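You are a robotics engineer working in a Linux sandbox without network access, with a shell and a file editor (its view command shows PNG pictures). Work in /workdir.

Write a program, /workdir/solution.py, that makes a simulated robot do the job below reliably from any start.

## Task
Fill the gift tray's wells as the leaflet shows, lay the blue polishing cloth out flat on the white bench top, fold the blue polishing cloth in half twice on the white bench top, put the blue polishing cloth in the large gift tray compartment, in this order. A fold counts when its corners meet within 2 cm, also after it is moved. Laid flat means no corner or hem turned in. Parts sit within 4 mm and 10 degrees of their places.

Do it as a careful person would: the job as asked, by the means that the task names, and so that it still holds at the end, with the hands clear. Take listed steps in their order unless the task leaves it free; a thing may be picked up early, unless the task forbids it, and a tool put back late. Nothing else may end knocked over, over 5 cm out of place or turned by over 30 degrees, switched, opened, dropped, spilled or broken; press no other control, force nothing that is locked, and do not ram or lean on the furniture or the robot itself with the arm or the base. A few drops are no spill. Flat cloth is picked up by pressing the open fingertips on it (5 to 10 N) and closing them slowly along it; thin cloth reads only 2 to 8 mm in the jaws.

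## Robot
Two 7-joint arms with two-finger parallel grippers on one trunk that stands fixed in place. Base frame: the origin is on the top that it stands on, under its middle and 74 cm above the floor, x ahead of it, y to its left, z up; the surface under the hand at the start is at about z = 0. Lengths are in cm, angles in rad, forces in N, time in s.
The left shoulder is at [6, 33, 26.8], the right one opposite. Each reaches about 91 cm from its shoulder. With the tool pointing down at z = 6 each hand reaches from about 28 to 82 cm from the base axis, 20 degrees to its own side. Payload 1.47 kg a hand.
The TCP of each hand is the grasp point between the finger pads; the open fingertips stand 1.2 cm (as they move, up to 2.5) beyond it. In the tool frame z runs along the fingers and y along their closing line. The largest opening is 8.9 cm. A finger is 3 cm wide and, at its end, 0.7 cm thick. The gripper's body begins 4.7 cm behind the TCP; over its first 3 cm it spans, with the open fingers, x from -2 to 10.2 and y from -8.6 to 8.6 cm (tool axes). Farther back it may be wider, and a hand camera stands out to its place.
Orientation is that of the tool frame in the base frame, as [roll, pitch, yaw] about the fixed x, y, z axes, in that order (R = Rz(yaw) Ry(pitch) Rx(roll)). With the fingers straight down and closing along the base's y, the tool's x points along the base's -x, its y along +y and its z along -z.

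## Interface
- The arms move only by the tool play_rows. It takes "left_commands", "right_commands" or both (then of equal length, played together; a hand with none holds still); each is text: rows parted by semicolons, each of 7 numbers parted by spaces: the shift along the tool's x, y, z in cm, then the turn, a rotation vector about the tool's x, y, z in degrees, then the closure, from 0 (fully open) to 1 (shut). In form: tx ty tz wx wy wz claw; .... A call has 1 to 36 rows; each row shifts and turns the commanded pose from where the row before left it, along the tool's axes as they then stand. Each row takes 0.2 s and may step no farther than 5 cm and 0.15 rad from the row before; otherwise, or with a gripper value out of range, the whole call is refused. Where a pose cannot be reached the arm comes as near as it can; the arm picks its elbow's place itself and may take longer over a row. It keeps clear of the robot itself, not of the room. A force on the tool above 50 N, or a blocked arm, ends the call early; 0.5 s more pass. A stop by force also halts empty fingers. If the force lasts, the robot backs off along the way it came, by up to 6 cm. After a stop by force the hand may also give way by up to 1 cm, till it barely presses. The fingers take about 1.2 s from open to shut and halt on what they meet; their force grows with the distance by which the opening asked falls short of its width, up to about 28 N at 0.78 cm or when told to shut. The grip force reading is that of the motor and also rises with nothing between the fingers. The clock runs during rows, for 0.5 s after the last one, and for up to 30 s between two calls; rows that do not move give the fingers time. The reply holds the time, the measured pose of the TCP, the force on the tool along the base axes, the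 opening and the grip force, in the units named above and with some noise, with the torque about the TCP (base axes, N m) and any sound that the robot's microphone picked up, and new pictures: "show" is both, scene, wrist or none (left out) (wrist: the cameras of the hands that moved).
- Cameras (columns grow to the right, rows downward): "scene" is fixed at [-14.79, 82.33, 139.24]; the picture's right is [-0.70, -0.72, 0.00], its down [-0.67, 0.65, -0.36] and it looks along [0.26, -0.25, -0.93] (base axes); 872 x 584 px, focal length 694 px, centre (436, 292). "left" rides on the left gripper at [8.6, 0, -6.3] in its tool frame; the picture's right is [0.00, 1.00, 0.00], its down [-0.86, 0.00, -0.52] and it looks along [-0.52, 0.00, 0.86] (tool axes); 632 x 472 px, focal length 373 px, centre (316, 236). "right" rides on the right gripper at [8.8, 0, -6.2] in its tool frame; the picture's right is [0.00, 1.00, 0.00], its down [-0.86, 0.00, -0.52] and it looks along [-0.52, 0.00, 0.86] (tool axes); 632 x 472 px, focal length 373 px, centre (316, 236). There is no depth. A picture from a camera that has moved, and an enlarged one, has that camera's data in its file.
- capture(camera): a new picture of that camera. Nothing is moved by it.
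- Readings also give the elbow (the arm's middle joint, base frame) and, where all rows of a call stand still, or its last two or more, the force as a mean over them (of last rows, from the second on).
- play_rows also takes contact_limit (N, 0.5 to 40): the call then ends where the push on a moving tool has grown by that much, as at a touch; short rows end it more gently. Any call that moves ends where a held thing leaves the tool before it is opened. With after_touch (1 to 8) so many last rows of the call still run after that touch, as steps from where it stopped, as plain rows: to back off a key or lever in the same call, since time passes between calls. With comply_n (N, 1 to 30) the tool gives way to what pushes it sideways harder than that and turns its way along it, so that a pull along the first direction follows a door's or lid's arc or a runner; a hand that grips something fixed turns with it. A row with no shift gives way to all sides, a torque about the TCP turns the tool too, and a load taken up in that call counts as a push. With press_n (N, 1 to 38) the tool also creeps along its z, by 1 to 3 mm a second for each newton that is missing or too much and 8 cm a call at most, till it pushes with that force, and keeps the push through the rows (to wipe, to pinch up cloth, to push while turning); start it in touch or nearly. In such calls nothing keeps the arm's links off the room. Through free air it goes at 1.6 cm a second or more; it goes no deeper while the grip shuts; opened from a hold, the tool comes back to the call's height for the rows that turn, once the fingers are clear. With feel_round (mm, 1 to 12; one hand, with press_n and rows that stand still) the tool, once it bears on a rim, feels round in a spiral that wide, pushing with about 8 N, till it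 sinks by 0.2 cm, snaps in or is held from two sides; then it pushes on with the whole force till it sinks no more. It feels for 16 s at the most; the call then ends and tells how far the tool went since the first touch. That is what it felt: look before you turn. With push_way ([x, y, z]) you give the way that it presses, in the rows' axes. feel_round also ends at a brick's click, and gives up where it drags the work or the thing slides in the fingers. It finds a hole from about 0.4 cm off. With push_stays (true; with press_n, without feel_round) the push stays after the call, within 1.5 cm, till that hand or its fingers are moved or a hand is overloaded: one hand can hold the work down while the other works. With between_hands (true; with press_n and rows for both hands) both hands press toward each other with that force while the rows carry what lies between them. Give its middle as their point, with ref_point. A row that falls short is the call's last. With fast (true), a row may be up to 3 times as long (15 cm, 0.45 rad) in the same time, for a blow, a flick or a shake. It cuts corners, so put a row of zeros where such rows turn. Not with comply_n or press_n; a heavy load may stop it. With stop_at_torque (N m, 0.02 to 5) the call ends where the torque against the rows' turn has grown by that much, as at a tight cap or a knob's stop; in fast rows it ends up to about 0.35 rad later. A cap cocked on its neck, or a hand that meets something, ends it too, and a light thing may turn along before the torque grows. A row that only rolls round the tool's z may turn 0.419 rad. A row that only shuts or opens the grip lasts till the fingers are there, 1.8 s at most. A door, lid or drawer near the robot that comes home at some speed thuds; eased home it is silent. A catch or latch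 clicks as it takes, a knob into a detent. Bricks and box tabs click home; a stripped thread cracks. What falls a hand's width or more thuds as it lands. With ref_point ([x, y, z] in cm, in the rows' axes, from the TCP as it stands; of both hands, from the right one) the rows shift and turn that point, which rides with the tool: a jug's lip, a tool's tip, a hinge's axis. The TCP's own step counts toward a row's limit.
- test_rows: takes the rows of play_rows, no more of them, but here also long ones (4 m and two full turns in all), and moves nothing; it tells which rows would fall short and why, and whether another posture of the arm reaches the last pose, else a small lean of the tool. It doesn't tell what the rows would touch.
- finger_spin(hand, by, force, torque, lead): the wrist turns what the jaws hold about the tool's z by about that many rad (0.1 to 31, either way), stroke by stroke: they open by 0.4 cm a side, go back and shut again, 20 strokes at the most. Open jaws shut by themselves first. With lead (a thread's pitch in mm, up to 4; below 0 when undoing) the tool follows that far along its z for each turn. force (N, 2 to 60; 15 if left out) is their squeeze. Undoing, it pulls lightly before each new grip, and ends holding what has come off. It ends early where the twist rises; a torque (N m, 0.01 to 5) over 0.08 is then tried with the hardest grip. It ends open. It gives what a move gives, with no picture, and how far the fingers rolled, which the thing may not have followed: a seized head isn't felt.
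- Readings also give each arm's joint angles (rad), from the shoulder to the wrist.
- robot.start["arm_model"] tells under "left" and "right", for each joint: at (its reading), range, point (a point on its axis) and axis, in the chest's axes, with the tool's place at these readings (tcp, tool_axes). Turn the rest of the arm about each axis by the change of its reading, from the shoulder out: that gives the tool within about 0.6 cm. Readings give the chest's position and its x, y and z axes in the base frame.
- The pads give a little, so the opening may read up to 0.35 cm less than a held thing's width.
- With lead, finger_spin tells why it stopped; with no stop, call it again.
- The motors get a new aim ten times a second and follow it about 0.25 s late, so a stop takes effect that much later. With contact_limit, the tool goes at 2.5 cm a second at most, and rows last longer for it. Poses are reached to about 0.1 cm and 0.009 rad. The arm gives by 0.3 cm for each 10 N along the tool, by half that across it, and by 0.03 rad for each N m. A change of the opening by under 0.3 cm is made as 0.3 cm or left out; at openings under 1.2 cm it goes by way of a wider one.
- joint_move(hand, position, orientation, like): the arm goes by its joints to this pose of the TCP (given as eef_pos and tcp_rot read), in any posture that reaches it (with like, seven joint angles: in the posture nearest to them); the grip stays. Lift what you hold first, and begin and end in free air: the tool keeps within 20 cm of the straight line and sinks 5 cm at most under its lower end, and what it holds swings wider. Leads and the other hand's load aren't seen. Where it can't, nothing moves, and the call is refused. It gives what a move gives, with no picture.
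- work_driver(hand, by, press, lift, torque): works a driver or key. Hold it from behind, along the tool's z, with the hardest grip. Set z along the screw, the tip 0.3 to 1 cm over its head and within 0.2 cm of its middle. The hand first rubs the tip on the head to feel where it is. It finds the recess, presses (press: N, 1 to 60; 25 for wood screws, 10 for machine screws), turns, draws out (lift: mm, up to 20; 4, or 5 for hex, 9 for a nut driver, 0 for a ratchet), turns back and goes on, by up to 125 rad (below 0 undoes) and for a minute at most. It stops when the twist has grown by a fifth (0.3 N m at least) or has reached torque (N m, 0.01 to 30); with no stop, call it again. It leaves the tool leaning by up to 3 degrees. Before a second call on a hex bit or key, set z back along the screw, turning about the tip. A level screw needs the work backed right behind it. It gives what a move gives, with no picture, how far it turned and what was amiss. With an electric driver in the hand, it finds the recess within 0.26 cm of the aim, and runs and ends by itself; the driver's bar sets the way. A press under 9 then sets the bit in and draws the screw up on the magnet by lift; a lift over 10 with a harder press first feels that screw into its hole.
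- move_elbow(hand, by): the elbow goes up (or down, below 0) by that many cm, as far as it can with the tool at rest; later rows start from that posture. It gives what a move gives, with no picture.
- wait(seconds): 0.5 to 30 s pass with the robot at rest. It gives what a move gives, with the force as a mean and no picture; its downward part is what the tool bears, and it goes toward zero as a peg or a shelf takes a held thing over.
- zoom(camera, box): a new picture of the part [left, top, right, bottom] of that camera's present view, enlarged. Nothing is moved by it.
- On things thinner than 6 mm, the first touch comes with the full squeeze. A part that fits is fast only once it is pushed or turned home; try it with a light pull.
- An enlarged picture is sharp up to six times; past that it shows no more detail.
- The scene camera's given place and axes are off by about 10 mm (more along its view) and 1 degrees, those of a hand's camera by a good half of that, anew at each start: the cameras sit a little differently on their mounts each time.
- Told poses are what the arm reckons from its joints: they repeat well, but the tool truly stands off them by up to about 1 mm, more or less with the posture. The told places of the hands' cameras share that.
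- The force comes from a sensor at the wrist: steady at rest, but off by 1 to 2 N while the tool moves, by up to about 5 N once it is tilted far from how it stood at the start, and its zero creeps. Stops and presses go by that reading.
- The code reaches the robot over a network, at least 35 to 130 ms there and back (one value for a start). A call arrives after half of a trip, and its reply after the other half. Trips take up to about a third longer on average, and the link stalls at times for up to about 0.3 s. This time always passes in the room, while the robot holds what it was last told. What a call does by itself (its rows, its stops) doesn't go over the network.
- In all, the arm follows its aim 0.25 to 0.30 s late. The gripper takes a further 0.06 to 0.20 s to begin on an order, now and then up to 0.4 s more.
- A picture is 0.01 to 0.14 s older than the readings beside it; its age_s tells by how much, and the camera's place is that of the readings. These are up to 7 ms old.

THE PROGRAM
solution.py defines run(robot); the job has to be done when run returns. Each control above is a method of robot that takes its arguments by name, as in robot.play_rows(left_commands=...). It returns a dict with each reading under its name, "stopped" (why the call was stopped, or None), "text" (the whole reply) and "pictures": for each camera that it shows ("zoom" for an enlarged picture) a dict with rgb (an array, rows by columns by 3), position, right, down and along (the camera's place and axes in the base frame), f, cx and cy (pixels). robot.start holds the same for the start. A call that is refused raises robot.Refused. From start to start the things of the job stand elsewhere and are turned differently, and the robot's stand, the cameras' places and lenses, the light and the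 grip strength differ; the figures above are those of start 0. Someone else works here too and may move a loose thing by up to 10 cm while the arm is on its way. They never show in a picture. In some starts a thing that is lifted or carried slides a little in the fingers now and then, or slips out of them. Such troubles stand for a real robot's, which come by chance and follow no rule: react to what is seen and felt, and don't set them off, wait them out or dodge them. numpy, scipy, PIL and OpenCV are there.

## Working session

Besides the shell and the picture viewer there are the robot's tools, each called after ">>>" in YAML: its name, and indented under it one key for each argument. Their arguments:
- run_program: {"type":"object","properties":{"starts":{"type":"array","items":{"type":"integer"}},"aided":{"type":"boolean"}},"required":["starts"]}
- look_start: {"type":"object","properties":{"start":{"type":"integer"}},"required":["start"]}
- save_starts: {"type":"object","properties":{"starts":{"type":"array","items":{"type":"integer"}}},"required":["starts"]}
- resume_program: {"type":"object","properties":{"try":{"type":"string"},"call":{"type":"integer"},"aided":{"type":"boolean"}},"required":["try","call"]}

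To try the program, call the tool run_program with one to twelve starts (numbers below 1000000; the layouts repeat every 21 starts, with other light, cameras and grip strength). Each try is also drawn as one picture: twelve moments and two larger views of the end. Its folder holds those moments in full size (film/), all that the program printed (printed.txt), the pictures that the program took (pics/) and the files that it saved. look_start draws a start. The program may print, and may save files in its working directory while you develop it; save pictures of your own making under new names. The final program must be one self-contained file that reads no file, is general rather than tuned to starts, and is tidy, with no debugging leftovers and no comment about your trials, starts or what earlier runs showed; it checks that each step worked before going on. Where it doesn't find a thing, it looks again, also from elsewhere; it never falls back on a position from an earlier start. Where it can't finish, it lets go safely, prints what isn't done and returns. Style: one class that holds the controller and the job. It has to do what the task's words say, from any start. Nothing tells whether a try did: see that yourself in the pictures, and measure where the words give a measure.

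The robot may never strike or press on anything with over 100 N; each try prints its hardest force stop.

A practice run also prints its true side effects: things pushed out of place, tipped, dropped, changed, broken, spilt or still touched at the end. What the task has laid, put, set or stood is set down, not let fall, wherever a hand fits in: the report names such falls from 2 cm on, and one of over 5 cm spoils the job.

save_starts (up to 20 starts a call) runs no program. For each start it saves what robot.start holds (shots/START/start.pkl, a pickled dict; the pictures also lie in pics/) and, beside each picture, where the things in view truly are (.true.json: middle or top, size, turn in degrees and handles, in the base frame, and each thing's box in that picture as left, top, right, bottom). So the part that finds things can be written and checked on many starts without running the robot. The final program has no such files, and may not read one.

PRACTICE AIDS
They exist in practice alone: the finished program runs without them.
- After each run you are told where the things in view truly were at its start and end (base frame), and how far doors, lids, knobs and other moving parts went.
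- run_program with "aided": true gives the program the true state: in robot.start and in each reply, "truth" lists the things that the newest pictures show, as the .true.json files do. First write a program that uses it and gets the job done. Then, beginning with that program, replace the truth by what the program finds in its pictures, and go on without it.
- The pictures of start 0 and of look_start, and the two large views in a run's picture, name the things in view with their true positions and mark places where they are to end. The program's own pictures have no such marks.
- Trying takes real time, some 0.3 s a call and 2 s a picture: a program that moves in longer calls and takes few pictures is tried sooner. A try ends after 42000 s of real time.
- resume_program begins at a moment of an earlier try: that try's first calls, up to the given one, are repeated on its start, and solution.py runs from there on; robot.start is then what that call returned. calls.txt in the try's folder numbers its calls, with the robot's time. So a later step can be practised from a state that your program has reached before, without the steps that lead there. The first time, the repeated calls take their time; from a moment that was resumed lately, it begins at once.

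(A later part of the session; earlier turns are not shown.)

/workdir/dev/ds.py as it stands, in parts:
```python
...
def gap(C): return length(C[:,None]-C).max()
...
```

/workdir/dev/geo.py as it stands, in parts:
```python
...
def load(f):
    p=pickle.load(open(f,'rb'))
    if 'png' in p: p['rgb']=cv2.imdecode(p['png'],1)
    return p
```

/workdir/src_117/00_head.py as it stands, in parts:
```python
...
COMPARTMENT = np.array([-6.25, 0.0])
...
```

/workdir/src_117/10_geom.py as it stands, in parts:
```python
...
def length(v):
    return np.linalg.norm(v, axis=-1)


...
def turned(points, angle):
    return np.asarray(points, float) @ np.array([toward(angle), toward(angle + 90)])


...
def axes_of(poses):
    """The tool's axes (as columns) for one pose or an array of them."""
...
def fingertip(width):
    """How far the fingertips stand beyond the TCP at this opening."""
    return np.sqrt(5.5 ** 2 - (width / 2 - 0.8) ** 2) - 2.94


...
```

```bash
cd /workdir && cat src/50_parts.py; cat dev/ds.py dev/sy.py dev/st.py dev/e42.py dev/pv.py; ls runs | tail -50
```

```text
    # ------------------------------------------------------------------ filling the wells

    def look_from(self, hand, poses, opening=OPEN):
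        """Views from those of the poses that are free."""
        for pose in poses:
            if self.margin({hand: [pose, pose]}) > 0.5:
                self.travel(hand, pose, opening)
                yield self.look(hand)

    def best_way(self, hand, ways, width, ignore=(), costs=0.0, least=-0.3):
        """Of several ways, one that has room and needs little turning of the wrist."""
        margins = np.array([self.margin({hand: way}, width, ignore) for way in ways])
        turns = np.array([abs(way[0][3] - self.pose(hand)[3]) + 10 * length(way[0][4:]) for way in ways])
        best = np.argmax(np.minimum(margins, 1.2) - turns / 800 - costs - 99 * (margins < least))
        if margins[best] < least:
            raise RuntimeError(f"no room for the {hand} hand")
        return ways[best]

    def survey(self, nudge=(0.0, 0.0), opening=OPEN):
        """Look over the bench, and find the leaflet, the tray and the cloth."""
        poses = [shifted(np.array(pose, float), nudge) for pose in SURVEY_POSES]
        views = list(self.look_from(LEFT, poses, opening))
        leaflet, tray = find_leaflet(views), find_tray(views)
        self.leaflet = self.leaflet if leaflet is None else leaflet
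        if tray is not None and (self.tray is None or length((tray - self.tray) * [1, 1, 0.2]) > 1.5):
            self.tray = tray
        if len(self.filled) < len(WELLS):
            self.clutter["cloth"] = max((heap_cylinders(view, view.blue > 0.15, 6.5) for view in views), key=len)
        return views

    def find_bearings(self):
        """Learn where everything stands, and how the left camera sits."""
        self.go_home(RIGHT)
        view = self.look(RIGHT)
        self.clutter["laundry"] = heap_cylinders(view, view.yellow > 0.2, 12.0)
        for nudge in NUDGES:
            views = self.survey(nudge)
            if self.tray is None or self.leaflet is None:
                continue
            wells = self.on_tray([9.6, 0.0])
            sides = [pose_at(wells + 1.5 * toward(yaw), z, yaw) for yaw, z in [(0, 10), (-90, 13), (-250, 13), (-180, 10)]]
            views += self.look_from(LEFT, sides)
            if self.calibrate(views):
                for view in views:
                    self.take_stock(view)
                return
        raise RuntimeError("the tray and its leaflet weren't found")

    def seek(self, kind):
        """A loose part of this kind; where none is known, look for it anew, from other places each time."""
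        fallen = []
        for nudge in [None, *NUDGES, *NUDGES]:
            if fallen:
                self.topple_ring(fallen[0])
                self.go_home(LEFT)
            if nudge is not None:
                views = self.survey(nudge)
                self.loose = []
                for view in views:
                    self.take_stock(view)
                fallen = [xy for view in views if kind == "ring" for xy in self.green_spots(view)]
            for part in self.loose:
                if part.kind == kind:
                    return part
        raise RuntimeError(f"no upright {kind} was found")

    def topple_ring(self, xy):
        """Lay flat a ring that has fallen onto its rim: grip it by its faces, and tilt it past its balance."""
        thickness, stops = PARTS["ring"].height, [(0, 5, 0), (0, 2, 0), (0, 3, 0), (0, 3.2, 1), (0, 2.6, 1), (4.5, 6, 1)]
        for turn in (0, 90, 30, 120, 60, 150):
            ways = [[tip_pose(xy + out * side, z, yaw, 48 * side if tilted else lean, thickness) for out, z, tilted in stops]
                    for yaw in self.yaws_for(xy, turn)[::2] for side in toward([turn - 90, turn + 90]) for lean in [(0, 0), (-14, 5)]]
            with suppress(RuntimeError):
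                above, low, *tilting, away = self.best_way(LEFT, ways, OPEN)
                self.travel(LEFT, above, OPEN)
                self.lower(LEFT, low[2], 3, 0.5)
                self.grip(LEFT, thickness - 0.9, 5)
                if abs(self.width(LEFT) - thickness) < 0.4:
                    self.move(LEFT, *tilting, step=1.0)
                    self.grip(LEFT, thickness + 1.5, 3)
                    return self.move(LEFT, away, step=0.6)
                self.grip(LEFT, OPEN)
                self.move(LEFT, above)

    def yaws_for(self, xy, turn):
        """The yaws at which the left hand can take a round part, or a square one with this heading."""
        yaws = np.arange(0, 360, 15) if turn is None else turn + np.arange(0, 360, 90)
        return [self.unwound(LEFT, pose_at(xy, 0, yaw))[3] for yaw in yaws]

    def way_onto(self, part, opening):
        """From where the camera sees the part well, down to the grasp; askew only where there is no other room."""
        shape = PARTS[part.kind]

        def way(yaw, beyond, lean, last):
            return [tip_pose(part.xy + ahead * toward(yaw), part.floor + GRASP_HEIGHT + up, yaw, np.multiply(share, lean), shape.width)
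                    for ahead, up, share in [(beyond, CARRY_LIFT, 1), (0, CARRY_LIFT, 1), (0, 1.5, max(last, 0.7)), (0, 0, last)]]

        yaws, outward = self.yaws_for(part.xy, part.turn), unit(part.xy - SHOULDER[LEFT][:2])
        square = [way(yaw, beyond, lean, 0) for yaw in yaws
                  for beyond, lean in [(2, (0, 0)), (0, (0, -8)), (0, (-12, 5)), (0, (-25, 5))]]
        if part.turn is not None:
            yaws = yaws + self.yaws_for(part.xy, part.turn - 18) + self.yaws_for(part.xy, part.turn + 18)
        askew = [way(yaw, 0, lean, 0.7) for yaw in yaws for lean in (16 * outward, -16 * outward)]
        costs = np.repeat([0.0, 1.1], [len(square), len(askew)])
        return self.best_way(LEFT, square + askew, opening, ["tray"] * (part.floor > 0), costs)

    def held_place(self, view, hold):
        """How far ahead of the fingers' middle the held part is, by its near edge; None if that isn't seen."""
        pose, shape, capped = self.pose(LEFT), PARTS[hold.kind], hold.kind == "phial"
        z, radius = (shape.rest if capped else shape.profile)[0]
        ahead = np.arange(-1.0, 1.0, 0.01)
        strip = pose[:2] + turned(np.dstack(np.meshgrid(ahead - radius, np.linspace(-0.2, 0.2, 9))), pose[3])
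        colour, level = part_colour(view, hold.kind)
        shade = sample(view, np.clip(colour / level, 0.5, 1.2), at_height(strip, pose[2] - hold.drop + z)).mean(0)
        rise = np.convolve(np.gradient(shade), np.bartlett(21), "same") * (-1 if capped else 1)
        first = np.argmax(rise > 0.6 * rise.max())
        return ahead[rise[:first + 25].argmax()] if rise.max() > 0.15 else None

    def approach(self, kind, opening):
        """Go above a part of this kind and see it from there. Gives the part and the way down, if it is still there."""
        known = self.seek(kind)
        self.loose = [part for part in self.loose if part is not known]
        way = np.array(self.way_onto(known, opening))
        self.travel(LEFT, way[0], opening)
        for part in self.take_stock(self.look(LEFT)):
            turn = wrap(part.turn - known.turn, 90) if part.kind == kind == "brooch" else 0.0
            if part.kind == kind and length(part.xy - known.xy) < 0.6 and abs(turn) < 6:
                return part, way[1:] + pose_at(part.xy - known.xy, 0, turn)
        return None, None

    def pick_up(self, kind):
        """Grip a part of this kind and lift it. Gives how it is held, or None if that didn't work."""
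        width = PARTS[kind].width
        part, way = self.approach(kind, width + 1.5)
        if part is None:
            return None
        self.move(LEFT, way[0])
        if not self.play({LEFT: self.steps(way, 0.5, 4)}, contact_limit=4):
            self.move(LEFT, way[-1])
            self.grip(LEFT, width - 0.9, 3)
            view, pose = self.look(LEFT), self.pose(LEFT)
            hold = SimpleNamespace(kind=kind, drop=pose[2] - part.floor, ahead=(part.xy - pose[:2]) @ toward(pose[3]),
                                   turn=None if part.turn is None else pose[3] - wrap(part.turn - self.tray[2], 90))
            hold.seen = self.held_place(view, hold)
            hold.leeway = 0.38 if part.floor > 0 else 0.2  # gold mirrors the tray's lining, which shifts the edge seen
            hold.square = (length(pose[4:]) < 2 and self.width(LEFT) < width + 0.1
                           and hold.seen is not None and abs(hold.seen - hold.ahead) < 0.6)
            if self.width(LEFT) > width - 0.5:
                self.loose = [other for other in self.loose if other is not part]
                self.load[LEFT] = [[7, *(width / 2 - 0.5) * toward(angle), hold.drop - 0.5, 0.5] for angle in range(0, 360, 60)]
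                if not self.play({LEFT: self.steps(way[::-1], 1.5, 5)}):
                    return hold
        self.load[LEFT] = []
        self.grip(LEFT, width + 1.5)
        self.move(LEFT, way[0], step=1.5)
        return None

    def carry(self, goal):
        """Travel with a part in the left hand. Tells whether it is still there."""
        width = self.width(LEFT)
        stopped = self.play({LEFT: self.steps([self.pose(LEFT), *self.route(LEFT, goal, width)], 3.0)})
        return not stopped and self.width(LEFT) > width - 0.4

    def lower(self, hand, z, force, step=0.2):
        """Go down to the height z. Tells whether the hand touched something on the way."""
        pose = self.pose(hand)
        return self.play({hand: self.steps([pose, raised(pose, z)], step)}, contact_limit=force)

    def let_go(self, hold):
        self.load[LEFT] = []
        self.grip(LEFT, PARTS[hold.kind].width + 0.5)
        self.move(LEFT, raised(self.pose(LEFT), max(self.pose(LEFT)[2], hold.drop + CARRY_LIFT + 0.5)), step=1.5)

    def set_aside(self, hold):
        """Stand a badly held part in the empty compartment, to take it anew from there."""
        place = self.on_tray(COMPARTMENT + [2.0, 0.0])
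        if self.carry(self.unwound(LEFT, pose_at(place, hold.drop + CARRY_LIFT, self.pose(LEFT)[3]))):
            self.lower(LEFT, hold.drop + TRAY_FLOOR - 0.2, 3, 0.3)

    def insert(self, well, hold):
        """Lower the held part into its well, feeling for the opening if it meets the rim."""
        yaw, seat = self.pose(LEFT)[3], hold.drop + TRAY_FLOOR
        if hold.turn is not None:
            yaw += wrap(self.tray[2] - yaw, 90)
        for miss in [(0, 0), *(0.13 * toward(np.array([0, 180, 60, 240, 120, 300])))]:
            over = pose_at(self.on_tray(well.xy) + turned(np.subtract(miss, [hold.ahead, 0]), yaw), hold.drop + FOAM_TOP + 0.4, yaw)
            self.move(LEFT, raised(over, max(over[2], self.pose(LEFT)[2])), over, step=1.2)
            self.move(LEFT, over)
            self.lower(LEFT, seat - 0.3, 2.5, 0.12)
            if self.pose(LEFT)[2] < seat + 0.6:
                if self.pose(LEFT)[2] > seat + 0.15:
                    self.lower(LEFT, seat - 0.1, 5, 0.1)
                return True
            self.move(LEFT, over)
        self.move(LEFT, raised(over, hold.drop + CARRY_LIFT))
        return False

    def has_slid(self, view, hold):
        place = self.held_place(view, hold)
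        return place is None or abs(place - hold.seen) > hold.leeway

    def deliver(self, well, hold):
        """Carry the held part to its well and seat it, or else set it down safely."""
        for _ in range(3 if hold.square else 0):
            xy = self.on_tray(well.xy)
            yaws = self.yaws_for(xy, None if hold.turn is None else self.tray[2])
            ways = [[pose_at(xy + ahead * toward(yaw), hold.drop + up, yaw)
                     for ahead, up in [(2.5, CARRY_LIFT), (0, CARRY_LIFT), (0, TRAY_FLOOR)]] for yaw in yaws]
            twists = 0 if hold.turn is None else abs(wrap(np.array(yaws) - hold.turn))
            lookout = self.best_way(LEFT, ways, self.width(LEFT) + 0.6, ["tray"], twists / 300)[0]
            if not self.carry(lookout):
                break
            view = self.look(LEFT)
            if self.track_tray(view, well):
                if not self.has_slid(view, hold) and self.insert(well, hold):
                    self.let_go(hold)
                    self.move(LEFT, raised(lookout, 11.0))
                    return
                break
            self.survey(opening=None)
        if self.width(LEFT) > PARTS[hold.kind].width - 0.6:
            self.set_aside(hold)
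        self.let_go(hold)

    def fill_wells(self):
        for index, well in enumerate(WELLS):
            for _ in range(8):
                if index in self.filled:
                    break
                self.go_home(LEFT)
                hold = self.pick_up(well.kind)
                if hold:
                    self.deliver(well, hold)
                    self.take_stock(self.look(LEFT))
            if index not in self.filled:
                raise RuntimeError(f"the {well.kind} couldn't be seated")
exec(open('/workdir/dev/off.py').read())
import re,json
def dataset(pats):
  R=[]
  for f in sorted(sum([glob.glob(f'/workdir/runs/{a}/log.txt') for a in pats],[])):
    L=open(f).read().split('\n'); who=''; r=None; last=None; cap=None
    for l in L:
        if l.startswith('#'):
            who=l
            if ' cap ' in l: cap=f[:-7]+'c%03d.pkl'%int(l.split()[0][1:])
            m=re.search(r' ([lr]) \[([^\]]*)\]',l)
            if m and r is not None:
                p=np.array([float(x) for x in m[2].split()]); p[:3]+=fingertip(0.2)*axes_of(p)[:,2]
                if 'fold_lengthwise>pinch' in l: r['pinch'+m[1]]=p
                if 'fold_across>take_overhang>grip' in l: r['grip']=p; r['gw']=float(l.split('w=')[1].split(',')[0]); r['ngrip']=r.get('ngrip',0)+1
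                if 'fold_across>steer' in l: r['end']=p; r['endcall']=int(l.split()[0][1:])
                if 'lay_in_tray' in l: r['stow']=1
        if l.startswith('SHORT'):
            o=[int(x) for x in re.findall(r'c(\d)',l)]; o=[o[i] for i in (2,1,0,3)]
            sh=np.array([float(x) for x in re.findall(r'c\d (\S+)',l)])[[2,1,0,3]]
            r=dict(name=f.split('runs/')[-1][:-8].replace('start',''),order=o,par=''.join('hs'[i%2] for i in o),flat=last[o],flat_f=cap,short=sh); R.append(r)
        if l.startswith('CLOTH'):
            last=np.array(json.loads(l[6:].split(' open')[0]))
            if r is None: continue
            k=None
            if 'spread_cloth' in who: r=None; continue
            if 'fold_lengthwise' in who: k='lifted' if 'lifted' not in r else 'laid'
            elif 'fold_across>steer' in who: k='held'
            elif 'fold_across>slip_off' in who: k='freed'
            elif 'slide_to_edge' in who: k='edge2' if 'held' in r else 'edge1'
            elif 'see_folded' in who: k='tray' if 'stow' in r else 'bench' if 'held' in r else 'strip'
            if k: r[k]=last[r['order']]; r[k+'_f']=cap
  return [SimpleNamespace(**r) for r in R]
def gap(C): return length(C[:,None]-C).max()
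def rt(C,a=0):
    d=turned(C[:,:2]-C[:,:2].mean(0),-a-45); return d[:,0],-d[:,1]
def modes(C,a=0):
    r,t=rt(C,a); M=np.array([[1,-1,1,-1],[-1,-1,1,1],[1,-1,-1,1]])/2; return np.r_[M@t,M@r]
COL=[(0,0,255),(0,200,0),(255,0,255),(0,255,255)]
def crop(f,C,mid,half,px=320,z=0.3,text=''):
    j,v=restore(f); m=(np.arange(px)+.5)/px*2*half-half
    P_=np.dstack([mid[0]-m[:,None]+0*m, mid[1]-m[None]+0*m[:,None]])
    im=sample(v,v.rgb[...,::-1],at_height(P_,z)); im=(255*(im/im.max())**0.8).astype(np.uint8).copy()
    for c,col in zip(C,COL):
        q=to_level(v,to_pixels(v,c[None]),z)[0]; cv2.circle(im,(int((mid[1]-q[1]+half)/2/half*px),int((mid[0]-q[0]+half)/2/half*px)),2,col,-1)
    cv2.putText(im,text,(3,16),0,0.55,(0,0,255),2); return im
def rawcrop(f,C,size=260,px=320,text=''):
    j,v=restore(f); Q=to_pixels(v,C); q0=np.round(Q.mean(0)); k=px/size
    im=cv2.resize(cv2.getRectSubPix(v.rgb[...,::-1].copy(),(size,size),tuple(q0-.5)),(px,px),interpolation=cv2.INTER_CUBIC); im=(255*(im/im.max())**0.8).astype(np.uint8)
    for q,col in zip(Q,COL): cv2.circle(im,tuple(((q-q0+size/2)*k).astype(int)),2,col,-1)
    cv2.putText(im,text,(3,16),0,0.55,(0,0,255),2); return im
def shape(f):
    j,v=restore(f); cells,places=cloth_cells(v)
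    return shape_of(largest_patch(cv2.morphologyEx(np.uint8(cells>0),cv2.MORPH_OPEN,np.ones((3,3)))),places)
exec(open('/workdir/dev/ds.py').read())
np.set_printoptions(precision=1,floatmode='fixed',sign=' ')
# BASE RUNS...: radial/tangential offsets at each CLOTH line
for f in sorted(sum([glob.glob(f'/workdir/runs/{a}/log.txt') for a in sys.argv[2:]],[])):
    s=f.split('start')[-1][:-8]; l=[l for l in open(f'/workdir/runs/{sys.argv[1]}_start{s}/log.txt') if l.startswith('SHORT')][-1]
    order=[int(x) for x in re.findall(r'c(\d)',l)]; order=[order[i] for i in (2,1,0,3)]
    tr=pickle.load(open(sorted(glob.glob(f[:-7]+'c*.pkl'))[-1],'rb'))['job']['tray']; print(f.split('/')[-2])
    for l in open(f):
        if l.startswith('#'): who=l.split()[-1]
        if l.startswith(('    !!','FAIL','MARGIN','NOTE')): print(l[:200].rstrip())
        if l.startswith('CLOTH'):
            C=np.array(json.loads(l[6:].split(' open')[0]))[order]; a=tr[2]*(C[0,1]>62)
            if gap(C)<9 and 'take_overhang' not in who: print('  r',rt(C,a)[0],'t',rt(C,a)[1],'z',C[:,2],'G %.1f'%gap(C),who.replace('see_cloth>look_from>look','')[-30:])
import sys,glob,pickle
# states for resuming: RUN_startN[:call] ...
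S={}
for a in sys.argv[1:]:
    run,call=(a+':99999').split(':')[:2]
    fs=[f for f in sorted(glob.glob(f'/workdir/runs/{run}/c*.pkl'),key=lambda f:int(f.split('/c')[-1][:-4])) if int(f.split('/c')[-1][:-4])<=int(call)]
    p=pickle.load(open(fs[-1],'rb'))['job']; S[run.split('start')[1]]={k:p[k] for k in ('mount','white','tray','leaflet','clutter','filled','loose')}
open('/workdir/dev/state.py','w').write('STATE = _pk.loads(%r)\n'%pickle.dumps(S)+'''import os, re
START = re.findall(r'start(\\d+)', os.getcwd())[-1]
def resume(robot):
    s, j = begin(robot); vars(j).update(STATE[START])
    if len(j.filled) == 6: j.clutter.pop('cloth', None)
    return s, j
''')
SPREAD_ROUNDS=2
_fl = GiftPacker.fold_lengthwise
GiftPacker.fold_lengthwise = lambda j, f: (short(j, f), _fl(j, f))
@guarded
def run(robot):
    s, j = resume(robot); watch('fold_lengthwise>steer', 'fold_across>slip_off', 'fold_across>steer', 'lay_in_tray>move')
    j.pack_cloth(); print('DONE')
import glob,re,sys,json,numpy as np,pickle
# pre-fold state of each corner (layer order bottom..top) and where it ends in the tray
for pat in sys.argv[1:]:
  for f in sorted(glob.glob(f'/workdir/runs/{pat}/log.txt')):
    L=open(f).read().split('\n'); who=''; rec={}; order=None; seen={}; lays=0; prev=''
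    for l in L:
        if l.startswith('#'):
            who=l
        if '= hang' in l: lays+=1
        if l.startswith('CORNER'):
            w=l.split()
            if len(w)>6: seen[int(w[6][1])]=(float(w[3]),float(w[5]),float(w[8]),float(w[12]))
        if l.startswith('SHORT'): order=[int(x) for x in re.findall(r'c(\d)',l)]; order=[order[i] for i in (2,1,0,3)]; rec={}; stow=False; S=dict(seen); n=lays
        if l.startswith('CLOTH') and order:
            C=np.array(json.loads(l[6:].split(' open')[0]))[order]
            if 'lay_in_tray' in who: stow=True
            if 'see_folded' in who: rec['tray' if stow else 'bench']=C
    if 'tray' not in rec: continue
    tr=pickle.load(open(max(glob.glob(f[:-7]+'c*.pkl'),key=lambda p:int(p.split('/c')[-1][:-4])),'rb'))['job']['tray']
    C=rec['tray']; a=np.radians(tr[2]); d=(C[:,:2]-C[:,:2].mean(0))@np.array([[np.cos(a),-np.sin(a)],[np.sin(a),np.cos(a)]])
    g=lambda C:np.linalg.norm(C[:,None]-C,axis=2).max()
    print(f.split('/')[-2].replace('start',''),'n%2d'%n,''.join('hs'[i%2] for i in order),' '.join('%4.1f/%3.1f'%S.get(i,(9,9,9,9))[2:] for i in order),'u',' '.join('%4.1f'%x for x in d[:,0]),'v',' '.join('%4.1f'%x for x in d[:,1]),'z',' '.join('%.1f'%x for x in C[:,2]),'G %.1f %.1f'%(g(rec['bench']),g(C)))
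103_start5
103_start6
104_start0
104_start1
104_start10
104_start11
104_start2
104_start3
104_start4
104_start5
104_start6
104_start7
104_start8
104_start9
105_start75
105_start76
105_start77
105_start78
105_start79
105_start80
105_start81
105_start82
105_start83
105_start84
105_start85
105_start86
106_start81
107_start85
108_start85
109_start85
110_start81
111_start85
112_start81
113_start85
114_start81
115_start85
116_start81
117_start87
117_start88
117_start89
117_start90
117_start91
117_start92
117_start93
117_start94
117_start95
117_start96
117_start97
117_start98
118_start85
```

```bash
cd /workdir && python3 dev/pv.py '100_*' '101_*' '105_*' '117_*'; nproc; free -g; cat tmp/t4.py tmp/t6.py
```

```text
100_63 n 3 hshs  0.2/0.1  0.5/0.8 -0.5/1.5  0.2/0.1 u -0.5 -0.9  1.3  0.2 v  0.5  0.5 -0.4 -0.6 z 1.1 1.0 0.6 1.4 G 1.8 2.4
100_64 n 4 shsh  0.7/1.1  0.4/0.5  0.5/0.1  0.2/0.4 u -0.6 -0.3  0.8  0.1 v  0.1  0.2 -0.3 -0.1 z 0.6 0.6 1.7 1.8 G 1.6 1.8
100_65 n21 shsh  0.5/0.1  0.3/0.2  0.3/1.2  0.2/0.6 u -1.4  0.5  1.0 -0.0 v -1.0  0.3  0.6  0.1 z 0.6 0.6 0.7 1.4 G 2.9 2.9
100_66 n 7 hshs  0.5/0.8  0.7/0.1  0.2/0.7 -0.1/0.6 u -0.3 -0.0  0.7 -0.3 v  0.5  0.4 -0.2 -0.6 z 0.6 0.6 0.8 1.8 G 1.9 1.6
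100_67 n 4 shsh  0.4/0.1  0.6/1.4  0.1/0.5  0.2/0.1 u -2.5  0.5 -0.3  2.3 v -0.3  0.6  1.0 -1.3 z 0.6 0.6 0.6 0.6 G 5.0 4.9
100_68 n 4 shsh -0.1/0.9  0.1/0.8  0.8/2.3  0.4/0.1 u  0.2  0.3  0.1 -0.7 v -0.9  0.2  0.6  0.1 z 0.6 0.8 0.8 1.2 G 1.6 1.5
100_69 n 3 hshs -0.5/0.8  0.5/1.0  0.5/0.9  0.5/0.1 u -0.1 -0.5  0.9 -0.2 v -0.1  0.4 -0.2 -0.1 z 0.6 0.6 0.6 0.8 G 1.7 1.4
100_70 n11 hshs  0.5/0.9  0.8/0.7  0.2/0.1  0.3/0.6 u -0.3 -0.4  0.4  0.2 v  0.6  0.5 -0.2 -0.9 z 0.6 1.4 1.7 1.8 G 1.5 1.9
100_71 n 4 shsh  0.3/0.1  0.6/0.7  0.6/0.8  0.4/0.7 u -0.8  0.9 -0.3  0.2 v  0.1 -0.3  0.5 -0.3 z 0.6 0.6 1.2 2.0 G 1.3 1.8
100_72 n22 hshs  0.7/1.3  1.7/1.8  0.2/0.1  0.2/0.1 u -1.5 -1.5  2.1  1.0 v  0.7 -1.1  0.4 -0.0 z 0.6 1.2 0.8 0.9 G 6.1 3.9
100_73 n16 shsh  1.0/1.1  0.2/0.1  0.5/0.9  0.3/0.1 u -1.2  0.4  0.8  0.1 v -0.8  0.5  0.0  0.2 z 0.6 0.6 1.1 1.0 G 2.0 2.2
100_74 n 5 hshs -0.1/0.5  0.3/0.3  0.4/0.3  0.2/0.5 u -0.7  0.2  0.3  0.2 v  0.4 -0.2  0.2 -0.3 z 0.6 0.8 0.9 1.6 G 0.9 1.5
105_75 n 7 hshs  0.4/0.3  0.2/0.6  0.3/0.3  0.1/0.2 u -0.7  0.6  0.1  0.0 v  0.4 -0.4  0.2 -0.3 z 0.6 0.6 1.2 1.3 G 1.1 1.6
105_76 n 4 shsh  0.1/0.1 -0.0/0.1  0.6/0.1  0.4/0.5 u -0.2  0.2  0.3 -0.3 v  0.2  0.4 -0.2 -0.4 z 0.8 1.1 1.9 1.7 G 1.0 1.3
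105_79 n 4 shsh  0.4/0.1 -0.6/1.6  0.4/0.7  0.3/0.2 u -0.6  0.5  0.6 -0.5 v  0.1  0.5 -0.3 -0.4 z 0.9 1.0 1.4 1.8 G 1.3 1.5
105_80 n 4 shsh  0.1/0.1 -0.1/0.1  0.7/0.7  1.0/0.1 u -0.3  0.0  0.4 -0.1 v  0.0  0.6 -0.4 -0.3 z 0.7 0.8 1.1 1.1 G 1.0 1.1
105_81 n 2 shsh  0.4/0.7  1.1/1.0  0.4/0.8 -0.0/0.1 u -1.4  0.6  0.4  0.4 v  0.4 -0.0 -0.2 -0.1 z 0.6 0.6 1.2 1.5 G 1.4 2.1
105_82 n 2 shsh  0.5/0.7  0.6/0.6  0.5/0.5  0.0/0.1 u -1.0  0.3  0.4  0.3 v -0.2 -0.0  0.2  0.1 z 0.6 0.6 1.1 1.2 G 1.7 1.5
105_84 n 2 shsh  0.6/0.7  0.2/0.1  0.4/0.7 -0.0/0.4 u -0.7  0.1  0.5  0.1 v  0.3  0.2 -0.3 -0.1 z 0.6 0.6 1.2 1.3 G 1.1 1.5
105_85 n 2 shsh  0.5/0.5  0.2/0.1  0.5/0.8 -0.0/0.2 u -1.3  1.1  0.2 -0.1 v  0.4 -0.5 -0.2  0.3 z 0.6 0.6 1.3 1.3 G 1.5 2.6
105_86 n 2 shsh  0.4/0.3  9.0/9.0  0.4/0.7  0.0/0.1 u -1.1  0.6  0.4  0.1 v  0.4  0.3 -0.3 -0.3 z 0.6 0.8 1.2 1.2 G 1.1 1.7
117_87 n 4 shsh  0.4/0.1  0.4/0.1  0.3/0.3  0.3/0.5 u  0.4  0.0  0.1 -0.6 v -0.9  0.1  0.4  0.3 z 0.6 0.7 0.7 1.1 G 0.9 1.6
117_88 n 5 hshs -0.1/0.1  0.4/0.4  0.2/0.5  0.6/0.8 u  0.1  0.2  0.7 -1.0 v  0.7  0.2  0.2 -1.1 z 0.6 0.7 1.3 1.0 G 2.8 2.2
117_89 n 8 shsh  0.2/0.6  0.2/0.7  0.2/0.3  0.2/0.3 u  0.0  0.3  0.2 -0.6 v -0.6  0.4  0.3 -0.2 z 0.6 1.1 1.1 2.0 G 2.0 1.6
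117_90 n 3 hshs  0.5/0.1  0.4/0.9  0.2/0.1 -0.1/0.1 u -1.2 -0.6  1.7  0.2 v  1.1 -0.1 -0.8 -0.2 z 0.6 0.6 1.5 1.5 G 2.8 3.5
117_91 n 2 shsh  0.2/0.5  0.3/0.1  0.3/0.5  0.0/0.2 u -1.0  0.0  0.6  0.3 v  0.3  0.3 -0.3 -0.4 z 0.6 0.6 1.3 1.3 G 2.7 1.8
117_92 n 9 shsh -0.1/0.1  0.2/0.3  0.3/0.9  0.4/0.6 u -0.2 -0.0  0.4 -0.3 v -0.2  0.4 -0.1 -0.0 z 0.7 0.7 0.7 1.9 G 1.3 1.4
117_93 n 3 hshs  0.2/0.1  0.2/0.1  0.5/1.0  0.6/0.7 u -0.4 -0.5  1.0 -0.2 v  0.7  0.4 -0.4 -0.8 z 0.6 0.7 0.6 1.3 G 2.2 1.7
117_94 n 2 shsh  0.5/0.5  0.5/0.4  0.6/0.1 -0.2/0.2 u -0.4  0.2  0.3 -0.1 v  0.1 -0.2 -0.1  0.2 z 0.6 0.9 1.5 1.7 G 1.5 1.2
117_95 n 2 shsh  0.3/0.2  9.0/9.0  0.7/0.1  0.0/0.7 u -1.3 -0.3  1.0  0.6 v  0.2  0.2 -0.3 -0.1 z 0.6 0.6 1.0 1.8 G 1.9 2.3
117_97 n 2 shsh  0.2/0.1  0.6/0.1  0.6/0.9  0.4/1.0 u -0.8  0.5  0.3 -0.0 v -0.2  0.2  0.5 -0.5 z 0.6 0.6 0.6 1.5 G 2.4 1.4
117_98 n 2 shsh  0.5/0.5  0.4/0.1  0.6/0.7 -0.1/0.1 u -1.8  0.6  0.7  0.5 v  0.2  0.4 -0.5 -0.2 z 0.6 0.6 1.3 1.3 G 1.7 2.7
2
               total        used        free      shared  buff/cache   available
Mem:               3           0           3           0           0           3
Swap:              0           0           0
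exec(open('/workdir/dev/ds.py').read())
np.set_printoptions(precision=1,floatmode='fixed',sign=' ')
R=[r for r in dataset(['096_*','10[0-5]_*','117_*']) if hasattr(r,'laid')]
for r in sorted(R,key=lambda r:r.par):
    C=r.flat[:,:2]; m=C.mean(0); F=C+unit(C-m)*r.short[:,None]
    v=unit(r.pinchl[:2]-r.pinchr[:2]); h=heading(v)-90
    # near minus far: [along, lateral]; right, left
    def d(C,h): return np.r_[turned((C[0]-C[1])[:2],-h)[::-1],turned((C[3]-C[2])[:2],-h)[::-1]][[0,2,1,3]]
    hs=lambda C:heading((C[2:].mean(0)-C[:2].mean(0))[:2])-90
    s=f'{r.name:7}{r.par} h{h+24:5.1f} ap{length(r.pinchl[:2]-r.pinchr[:2]):.0f} mid {turned((r.pinchl+r.pinchr)[:2]/2-LANE[:2],24)} frame{d(F,h)[:2]} tips{d(C,h)[:2]} lifted{d(r.lifted,-24)[:2]} laid{d(r.laid,-24)}'
    if hasattr(r,'edge1'): s+=f' strip{d(r.strip,-24)} edge{d(r.edge1,hs(r.edge1))}'
    if hasattr(r,'bench'): s+=f' bench{d(r.bench,90)*[1,-1,1,1]}'
    print(s)
exec(open('/workdir/dev/ds.py').read())
R=[r for r in pickle.load(open('/workdir/tmp/R2.pkl','rb')) if gap(r.bench)<4]
res={}
def fitside(c,h,lo,hi,at):
    # extreme of the outline along h, over a window across
    a,b=turned(c.outline-at,-h).T; m=(b>lo)&(b<hi)&(a>-4); return np.median(a[m])
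for r in R:
    c=r.edge1_c; f=frame_of(c,0); tips=np.array([t.xy for t in corners_of(c,0)]); B=r.bench[:,:2]
    got=B[2:].mean(0)-B[:2].mean(0)
    far=f.corners[:2].mean(0); near=far-f.sides[1::2].mean()*toward(f.heading)
    A2=f.corners[0]+[fitside(c,0,-6,-1,f.corners[0]),fitside(c,90,1,6,f.corners[0])]
    B2=f.corners[3]+[-fitside(c,180,1,6,f.corners[3]),fitside(c,90,-7,-2,f.corners[3])]
    fs=frame_of(r.strip_c,-114)
    for k,(a,b) in dict(now=(far,near),corners=(f.corners[0],f.corners[3]),tips=(tips[0],tips[3]),local=(A2,B2),fixed=(f.corners[0],np.r_[f.corners[0][0],f.corners[3][1]]),fixed2=(A2,np.r_[A2[0],B2[1]]),
        strip=(A2,np.r_[A2[0]-fs.sides[3],B2[1]]),half=(A2,np.r_[(A2[0]+B2[0])/2,B2[1]]),
        truth=(r.edge1[:2,:2].mean(0),r.edge1[2:,:2].mean(0))).items():
        res.setdefault(k,[]).append(got-(r.end[:2]+(b-r.grip[:2])*[-1,1]-a))
    res.setdefault('held',[]).append(got-(r.held[2:,:2].mean(0)-r.held[:2,:2].mean(0)))
for k,e in res.items(): print(k,np.mean(e,0),np.std(e,0))
```

```bash
cd /workdir && cat > dev/sz.py <<'E'
exec(open('/workdir/dev/ds.py').read())
np.set_printoptions(precision=1,floatmode='fixed',sign=' ')
# RUNS...: corners in the compartment's frame during the stow
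for f in sorted(sum([glob.glob(f'/workdir/runs/{a}/log.txt') for a in sys.argv[2:]],[])):
    s=f.split('start')[-1][:-8]; l=[l for l in open(f if sys.argv[1]=='-' else f'/workdir/runs/{sys.argv[1]}_start{s}/log.txt') if l.startswith('SHORT')]
    if not l: continue
    order=[int(x) for x in re.findall(r'c(\d)',l[-1])]; order=[order[i] for i in (2,1,0,3)]
    tr=pickle.load(open(max(glob.glob(f[:-7]+'c*.pkl'),key=lambda p:int(p.split('/c')[-1][:-4])),'rb'))['job']['tray']; print(f.split('/')[-2],''.join('hs'[i%2] for i in order))
    for l in open(f):
        if l.startswith('#'):
            who=l.split()[-1] if ' cap ' in l else l.split()[3]
            m=re.search(r' l \[([^\]]*)\]',l)
            if m: p=np.array([float(x) for x in m[1].split()]); p[:3]+=fingertip(0.2)*axes_of(p)[:,2]
        if l.startswith(('FAIL','MARGIN','NOTE')) or l.startswith('    !!') and sys.argv[1]!='-': print(l[:200].rstrip())
        if l.startswith('CLOTH'):
            C=np.array(json.loads(l[6:].split(' open')[0]))[order]
            if gap(C)>9 or 'take_overhang' in who: continue
            if C[0,1]>62 and C[:,2].mean()<9 and length(C[:,:2].mean(0)-tr[:2])<13:
                D=turned(C[:,:2]-tr[:2],-tr[2])-COMPARTMENT; h=turned(p[:2]-tr[:2],-tr[2])-COMPARTMENT
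                print('  u',D[:,0],'v',D[:,1],'z',C[:,2],'G %.1f'%gap(C),np.r_[h,p[2]] if p[2]<20 else '')
            elif 'slide_to_edge' in who or 'see_folded' in who: D=C[:,:2]-C[:,:2].mean(0); print(' bu',D[:,0],'v',D[:,1],'z',C[:,2],'G %.1f'%gap(C))
E
python3 dev/sz.py - '105_start8[1256]' '117_start9[0458]'
```

```text
105_start81 shsh
 bu [-0.3 -0.1 -0.2  0.6] v [ 0.2  0.2  0.1 -0.4] z [ 0.1  0.1  0.8  1.1] G 1.5
 bu [-0.2 -0.0 -0.2  0.5] v [ 0.1  0.1  0.0 -0.4] z [ 0.1  0.1  0.8  1.2] G 1.4
  u [-3.8 -3.2 -2.3 -0.2] v [-0.4 -0.1 -0.3 -0.6] z [ 6.5  6.0  6.2  5.8] G 3.7 [-2.3 -5.2 18.4]
  u [ 5.9  6.6  7.5  9.5] v [ 7.9  8.4  8.3  8.3] z [ 6.8  6.3  6.5  6.0] G 3.7 [  8.0   3.3  18.6]
  u [ 3.2  5.1  4.8  5.5] v [ 8.8  8.1  7.9  7.8] z [ 0.6  0.6  1.3  1.5] G 2.6 [-6.0  1.6  2.0]
  u [ 3.2  5.2  4.9  4.9] v [ 8.8  8.2  8.2  8.3] z [ 0.6  0.6  1.2  1.8] G 2.2 [-6.3 -4.0  5.0]
  u [ 3.2  5.2  5.0  4.9] v [ 8.8  8.2  8.2  8.3] z [ 0.6  0.6  1.2  1.8] G 2.2 [-6.4  3.9  5.0]
  u [ 3.2  5.2  5.0  5.0] v [ 8.8  8.3  8.2  8.3] z [ 0.6  0.6  1.2  1.5] G 2.1 [ 4.0  4.6  4.9]
  u [ 3.2  5.2  5.0  5.0] v [ 8.8  8.3  8.2  8.3] z [ 0.6  0.6  1.2  1.5] G 2.1 
105_start82 shsh
 bu [-0.8 -0.1 -0.0  1.0] v [ 0.0  0.0  0.5 -0.6] z [ 0.1  0.1  0.8  0.6] G 2.0
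 bu [-0.8 -0.0  0.0  0.8] v [ 0.0  0.0  0.5 -0.6] z [ 0.1  0.1  0.8  0.7] G 1.7
  u [ 4.8  6.3  6.6  7.6] v [ 6.7  7.5  7.7  7.7] z [ 7.3  6.3  6.4  6.4] G 3.1 [  8.0   3.2  18.5]
  u [ 3.2  4.6  4.8  4.9] v [ 7.6  7.8  7.9  7.8] z [ 0.6  0.6  1.2  1.2] G 1.8 [-6.1  1.7  2.0]
  u [ 3.2  4.5  4.3  4.5] v [ 7.6  7.9  8.0  7.9] z [ 0.6  0.6  1.3  1.4] G 1.5 [-6.3 -4.0  5.0]
  u [ 3.2  4.5  4.4  4.5] v [ 7.6  7.9  8.0  7.9] z [ 0.6  0.6  1.3  1.3] G 1.4 [-6.3  3.9  5.0]
  u [ 3.2  4.5  4.6  4.5] v [ 7.6  7.9  8.0  8.0] z [ 0.6  0.6  1.1  1.2] G 1.5 [ 4.0  4.6  5.0]
  u [ 3.2  4.5  4.6  4.5] v [ 7.6  7.9  8.0  8.0] z [ 0.6  0.6  1.1  1.2] G 1.5 
105_start85 shsh
 bu [-0.7  0.3 -0.4  0.8] v [-0.1 -0.5  0.5  0.0] z [ 0.1  0.1  0.7  0.6] G 1.6
 bu [-0.7  0.3 -0.4  0.7] v [-0.0 -0.5  0.6 -0.0] z [ 0.1  0.1  0.7  0.7] G 1.5
  u [-4.3 -3.0 -2.4 -0.5] v [-9.0 -9.8 -9.6 -9.2] z [ 7.6  5.7  6.1  6.0] G 4.1 [ -1.1 -13.9  18.3]
  u [ 5.1  6.9  7.3  8.8] v [ 7.9  7.3  7.5  8.0] z [ 7.7  5.8  6.2  6.2] G 4.0 [  8.0   3.2  18.6]
  u [ 3.5  5.9  5.2  5.3] v [ 7.8  6.9  7.1  7.6] z [ 0.6  0.6  1.3  1.8] G 2.6 [-6.0  1.6  2.0]
  u [ 3.5  5.9  5.0  4.7] v [ 7.8  6.9  7.1  7.7] z [ 0.6  0.6  1.3  1.6] G 2.6 [-6.3 -4.0  5.1]
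  u [ 3.5  5.9  5.0  4.7] v [ 7.8  6.9  7.1  7.7] z [ 0.6  0.6  1.3  1.6] G 2.6 [-6.3  3.9  4.9]
  u [ 3.5  5.9  5.0  4.7] v [ 7.8  6.9  7.2  7.7] z [ 0.6  0.6  1.3  1.3] G 2.6 [ 4.1  4.7  5.0]
  u [ 3.5  5.9  5.0  4.7] v [ 7.8  6.9  7.2  7.7] z [ 0.6  0.6  1.3  1.3] G 2.6 
105_start86 shsh
 bu [-0.3  0.5 -0.4  0.2] v [ 0.3  0.2  0.1 -0.6] z [ 0.1  0.5  1.0  0.7] G 1.2
 bu [-0.3  0.5 -0.4  0.2] v [ 0.2  0.2  0.1 -0.5] z [ 0.1  0.5  1.0  0.7] G 1.1
  u [ 5.3  6.3  7.2  9.1] v [ 7.9  8.2  7.8  7.8] z [ 6.7  5.9  6.3  6.3] G 3.8 [  8.0   3.3  18.4]
  u [ 3.8  5.5  5.2  5.5] v [ 8.1  7.9  7.2  6.8] z [ 0.6  0.9  1.3  1.2] G 2.2 [-6.0  1.6  2.0]
  u [ 3.8  5.5  4.9  5.1] v [ 8.1  7.9  7.3  7.0] z [ 0.6  0.9  1.5  1.4] G 1.9 [-6.3 -4.0  5.0]
  u [ 3.8  5.5  4.9  5.1] v [ 8.1  7.9  7.3  7.0] z [ 0.6  0.9  1.5  1.4] G 1.9 [-6.3  3.9  5.0]
  u [ 3.8  5.5  5.2  4.9] v [ 8.1  7.9  7.3  7.3] z [ 0.6  0.8  1.2  1.2] G 1.7 [ 4.0  4.6  5.0]
  u [ 3.8  5.5  5.2  4.9] v [ 8.1  7.9  7.3  7.3] z [ 0.6  0.8  1.2  1.2] G 1.7 
117_start90 hshs
 bu [ 0.1 -0.9  1.2 -0.3] v [-0.5  0.8 -0.5  0.2] z [ 0.1  0.1  1.4  1.1] G 2.8
 bu [ 0.0 -1.0  1.3 -0.3] v [-0.4  0.7 -0.5  0.3] z [ 0.1  0.1  1.3  1.2] G 2.8
  u [  8.5   9.1  10.4  12.0] v [ 7.5  7.7  7.4  8.1] z [ 6.5  6.9  5.0  7.2] G 3.6 [  8.0   1.2  16.0]
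  u [ 4.1  4.4  6.8  5.4] v [ 8.2  7.0  6.3  6.9] z [ 0.6  0.7  1.8  1.7] G 3.6 [-5.6  1.2  3.2]
  u [ 4.1  4.5  6.9  5.4] v [ 8.2  7.1  6.4  6.9] z [ 0.6  0.7  1.7  1.6] G 3.6 [-6.4 -4.0  4.9]
  u [ 4.1  4.5  6.9  5.4] v [ 8.2  7.1  6.3  6.8] z [ 0.6  0.6  1.7  1.6] G 3.6 [-6.2  4.0  5.0]
  u [ 4.1  4.6  6.9  5.4] v [ 8.2  7.1  6.4  6.9] z [ 0.6  0.6  1.5  1.5] G 3.5 [ 4.2  4.5  5.0]
  u [ 4.1  4.6  6.9  5.4] v [ 8.2  7.1  6.4  6.9] z [ 0.6  0.6  1.5  1.5] G 3.5 
117_start94 shsh
 bu [-0.5 -0.1  0.0  0.5] v [ 0.3 -0.1  0.2 -0.3] z [ 0.1  0.3  1.0  1.1] G 1.5
 bu [-0.5 -0.1 -0.1  0.5] v [ 0.2 -0.1  0.1 -0.3] z [ 0.1  0.3  1.0  1.1] G 1.5
  u [  7.7   8.3   9.0  11.1] v [ 8.6  7.9  8.8  8.5] z [ 5.0  4.8  5.3  5.7] G 3.5 [  7.9   2.4  16.1]
  u [ 5.3  6.0  6.1  6.3] v [ 7.6  7.2  7.4  7.3] z [ 0.6  0.9  1.6  1.7] G 1.5 [-5.6  2.3  3.3]
  u [ 5.4  6.0  6.0  5.7] v [ 7.6  7.2  7.3  7.6] z [ 0.6  1.0  1.6  1.8] G 1.2 [-6.3 -4.0  5.0]
  u [ 5.4  6.0  6.0  5.7] v [ 7.6  7.3  7.3  7.7] z [ 0.6  1.0  1.6  1.8] G 1.2 [-6.3  3.9  4.9]
  u [ 5.4  6.0  6.1  5.7] v [ 7.6  7.3  7.4  7.7] z [ 0.6  0.9  1.5  1.7] G 1.2 [ 4.0  4.6  5.0]
  u [ 5.4  6.0  6.1  5.7] v [ 7.6  7.3  7.4  7.7] z [ 0.6  0.9  1.5  1.7] G 1.2 
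117_start95 shsh
 bu [-0.6 -0.3  0.2  0.7] v [ 0.3  0.2  0.1 -0.5] z [ 0.1  0.1  0.7  1.2] G 1.9
 bu [-0.6 -0.2  0.2  0.7] v [ 0.3  0.2 -0.0 -0.5] z [ 0.1  0.1  0.7  1.3] G 1.9
  u [  8.0   9.0  10.6  12.8] v [ 8.2  8.0  8.2  8.4] z [ 5.0  5.1  5.1  6.1] G 4.9 [  7.9   2.3  16.0]
  u [ 4.2  4.9  6.4  6.5] v [ 7.6  7.5  7.2  7.1] z [ 0.6  0.6  0.9  1.9] G 2.6 [-5.6  2.4  3.1]
  u [ 4.2  5.0  6.4  6.1] v [ 7.6  7.5  7.2  7.3] z [ 0.6  0.6  0.9  2.1] G 2.5 [-6.4 -4.0  4.9]
  u [ 4.2  5.0  6.4  6.1] v [ 7.6  7.5  7.2  7.3] z [ 0.6  0.6  0.9  2.1] G 2.5 [-6.3  3.9  4.9]
  u [ 4.3  5.3  6.5  6.1] v [ 7.6  7.6  7.2  7.4] z [ 0.6  0.6  1.0  1.8] G 2.3 [ 4.0  4.5  4.9]
  u [ 4.3  5.3  6.5  6.1] v [ 7.6  7.6  7.2  7.4] z [ 0.6  0.6  1.0  1.8] G 2.3 
117_start98 shsh
 bu [-0.7  0.3 -0.1  0.6] v [ 0.3  0.1  0.0 -0.4] z [ 0.1  0.1  0.9  1.0] G 1.7
 bu [-0.7  0.3 -0.2  0.6] v [ 0.3  0.1  0.0 -0.4] z [ 0.1  0.1  0.9  1.0] G 1.7
  u [-2.0 -0.6  0.7  1.8] v [-7.1 -7.5 -6.7 -6.4] z [ 5.1  4.4  5.6  6.0] G 4.0 [ -2.1 -13.0  16.0]
  u [  7.8   9.0  10.5  11.6] v [ 8.3  8.0  8.7  8.9] z [ 5.0  4.5  5.5  5.8] G 3.9 [  8.0   2.3  16.0]
  u [ 3.7  6.1  6.0  6.3] v [ 7.8  8.1  7.2  7.1] z [ 0.6  0.6  1.4  1.5] G 2.9 [-5.7  2.3  3.3]
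  u [ 3.7  6.1  6.1  6.0] v [ 7.8  8.1  7.2  7.3] z [ 0.6  0.6  1.3  1.4] G 2.6 [-6.3 -4.1  5.0]
  u [ 3.7  6.1  6.1  6.0] v [ 7.8  8.1  7.1  7.4] z [ 0.6  0.6  1.3  1.4] G 2.6 [-6.3  3.9  5.0]
  u [ 3.7  6.1  6.2  6.0] v [ 7.8  8.1  7.2  7.5] z [ 0.6  0.6  1.3  1.3] G 2.7 [ 4.0  4.6  5.0]
  u [ 3.7  6.1  6.2  6.0] v [ 7.8  8.1  7.2  7.5] z [ 0.6  0.6  1.3  1.3] G 2.7 
```

```bash
cd /workdir && for s in 95 98; do grep -n "lay_in_tray" runs/117_start$s/log.txt | head -1 | cut -c1-100; done; ls dev/e4[4-9].py dev/e5*; cat dev/e49.py; cat src/10_geom.py | sed -n 1,126p
```

```text
357:#355 [911s t=646] lay_in_tray>take_overhang>move l [-14.33  52.38   1.56 -89.96 -78.07  -0.3 ] z
380:#384 [982s t=711] lay_in_tray>take_overhang>move l [-14.32  52.52   1.5  -89.8  -78.24   0.05] z
dev/e44.py
dev/e45.py
dev/e46.py
dev/e47.py
dev/e48.py
dev/e49.py
dev/e5.py
dev/e50.py
dev/e50r.py
def stow(j, near, arc, lift, side=2.3, roll=0):
    y = j.take_overhang(near[1] + side)[1]
    j.move(LEFT, *[tip_pose((x, y + dy), z, -90 + roll, lean) for x, dy, z, lean in lift], step=2.5)
    out = toward(j.tray[2] + 180)
    way = [tip_pose(j.on_tray(COMPARTMENT + [x, y - near[1] + aside]), z, j.tray[2] - 90 + roll * min(1, (z - 3) / 6), lean * out) for x, aside, z, lean in arc]
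    j.move(LEFT, way[0])
    j.move(LEFT, *way[1:], step=1.5)
    j.slip_off([LEFT], out, 3.0 if arc[-1][3] < 50 else 1.6)
    j.robot.capture(camera=LEFT); j.robot.cloth()
    j.pat(j.on_tray(COMPARTMENT + [[-6.3, -4], [-6.3, 4], [4, 4.7]]))
FLAT = ([(8, 0, 16, 70), (8.5, 0, 12.5, 70), (5, 0, 11, 70), (1, 0, 9, 70), (-3, 0, 6, 70), (-5.6, 0, 3.2, 70)],
          [(-3, 0, 6, (-72, 0)), (2, 1, 12, (-70, 0)), (6, 6, 16, (-70, 0))])
VAR = {'flat': FLAT, 'side': (*FLAT, 4.6), 'roll': (*FLAT, 2.3, -20)}
VAR['mroll'] = (*FLAT, 1.0, -18); VAR['middle'] = (*FLAT, 1.0, 0)


def unit(v):
    v = np.asarray(v, float)
    return v / np.maximum(np.linalg.norm(v, axis=-1, keepdims=True), 1e-9)


def length(v):
    return np.linalg.norm(v, axis=-1)


def heading(v):
    v = np.asarray(v, float)
    return np.degrees(np.arctan2(v[..., 1], v[..., 0]))


def toward(angle):
    return np.stack([np.cos(np.radians(angle)), np.sin(np.radians(angle))], -1)


def wrap(angle, period=360.0):
    return (angle + period / 2) % period - period / 2


def turned(points, angle):
    return np.asarray(points, float) @ np.array([toward(angle), toward(angle + 90)])


def pose_at(xy, z, yaw, lean=(0.0, 0.0)):
    return np.array([xy[0], xy[1], z, yaw, lean[0], lean[1]], float)


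def raised(pose, z):
    return pose_at(pose, z, pose[3], pose[4:])


def axes_of(poses):
    """The tool's axes (as columns) for one pose or an array of them."""
    poses = np.asarray(poses, float)
    zero = np.zeros_like(poses[..., 0])
    lean = Rotation.from_rotvec(np.stack([-poses[..., 5], poses[..., 4], zero], -1), degrees=True)
    spin = Rotation.from_rotvec(np.stack([zero, zero, poses[..., 3]], -1), degrees=True)
    return (lean * spin).as_matrix() * [-1.0, 1.0, -1.0]


def pose_of(position, axes):
    up = -axes[:, 2]
    lean = unit(up[:2]) * np.degrees(np.arctan2(length(up[:2]), up[2]))
    spin = axes_of(pose_at(position, 0, 0, lean)).T @ axes
    return pose_at(position, position[2], -heading(spin[:, 0]), lean)


def fingertip(width):
    """How far the fingertips stand beyond the TCP at this opening."""
    return np.sqrt(5.5 ** 2 - (width / 2 - 0.8) ** 2) - 2.94


def tip_pose(xy, z, yaw, lean=(0.0, 0.0), width=0.2):
    """The pose that has the middle of the fingertips at this place."""
    pose = pose_at(xy, z, yaw, lean)
    pose[:3] -= fingertip(width) * axes_of(pose)[:, 2]
    return pose


def shifted(pose, xy=(0.0, 0.0), z=0.0):
    return pose + pose_at(xy, z, 0.0)


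def box_distance(points, low, high):
    """Signed distance to an axis-parallel box."""
    beyond = np.maximum(np.asarray(low) - points, points - np.asarray(high))
    return length(np.maximum(beyond, 0)) + np.minimum(beyond.max(-1), 0)


def link_frames(hand, joints):
    """The origin and the axes of each link and, last, of the tool."""
    origin, frame = SHOULDER[hand], np.eye(3)
    origins, frames = [], []
    for index, (offset, angle) in enumerate(zip(LINKS, np.r_[joints * JOINT_SENSE[hand], np.pi])):
        c, s = np.cos(angle), np.sin(angle)
        origin = origin + frame @ offset
        frame = frame @ ([[c, 0, s], [0, 1, 0], [-s, 0, c]] if index in (1, 3, 5) else [[c, -s, 0], [s, c, 0], [0, 0, 1]])
        origins.append(origin)
        frames.append(frame)
    return np.array(origins), np.array(frames)


def sweep(hand, joints, poses, width, load):
    """Foresee the arm on its way through the poses, turning its joints as little as it can.

    Gives the spheres that cover it at each pose, and how much room its joints have left.
    """
    tip, half = fingertip(width), width / 2
    spheres = ARM_SPHERES + load
    for side in (-1, 1):
        spheres += [[7, x, side * (half + 0.3), tip - 0.5, 0.5] for x in (-1.1, 0, 1.1)]
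        spheres += [[7, x, side * (half + 0.5), tip - 2.2, 0.8] for x in (-0.8, 0.8)]
        spheres += [[7, 0, side * (half + 0.9), tip - 4.4, 1.6], [7, 0, side * (half + 2.2), tip - 7, 2.0]]
    spheres = np.array(spheres) * [1, 1, JOINT_SENSE[hand][0], 1, 1]
    link = spheres[:, 0].astype(int)
    joints = np.array(joints)
    origins, frames = link_frames(hand, joints)
    centres, room = [], []
    for pose, axes in zip(poses, axes_of(poses)):
        for _ in range(4):
            hinges = frames[range(7), :, [2, 1, 2, 1, 2, 1, 2]] * JOINT_SENSE[hand][:, None]
            jacobian = np.c_[np.cross(hinges, origins[7] - origins[:7]), 20 * hinges].T
            error = np.r_[pose[:3] - origins[7], 10 * np.cross(frames[7].T, axes.T).sum(0)]
            joints += jacobian.T @ np.linalg.solve(jacobian @ jacobian.T + 0.5 * np.eye(6), error)
            origins, frames = link_frames(hand, joints)
            short = length(pose[:3] - origins[7])
            if short < 0.2:
                break
        centres.append(origins[link] + np.einsum("nij,nj->ni", frames[link], spheres[:, 1:4]))
        room.append(-short if short > 0.5 else 12 * min(*(joints - JOINT_RANGE[0]), *(JOINT_RANGE[1] - joints)))
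    return SimpleNamespace(centres=np.array(centres), radii=spheres[:, 4], room=np.array(room), joints=joints)


def lean_to_reach(xy):
    """How the left wrist has to lean outward for the fingers to reach a place near the arm's own foot."""
    out = xy - SHOULDER[LEFT][:2]
    return np.interp(length(out), [13, 24], [28, 0]) * unit(out)


def in_lane(along, across=0.0):
    return LANE[:2] + turned([along, across], LANE[2])
```

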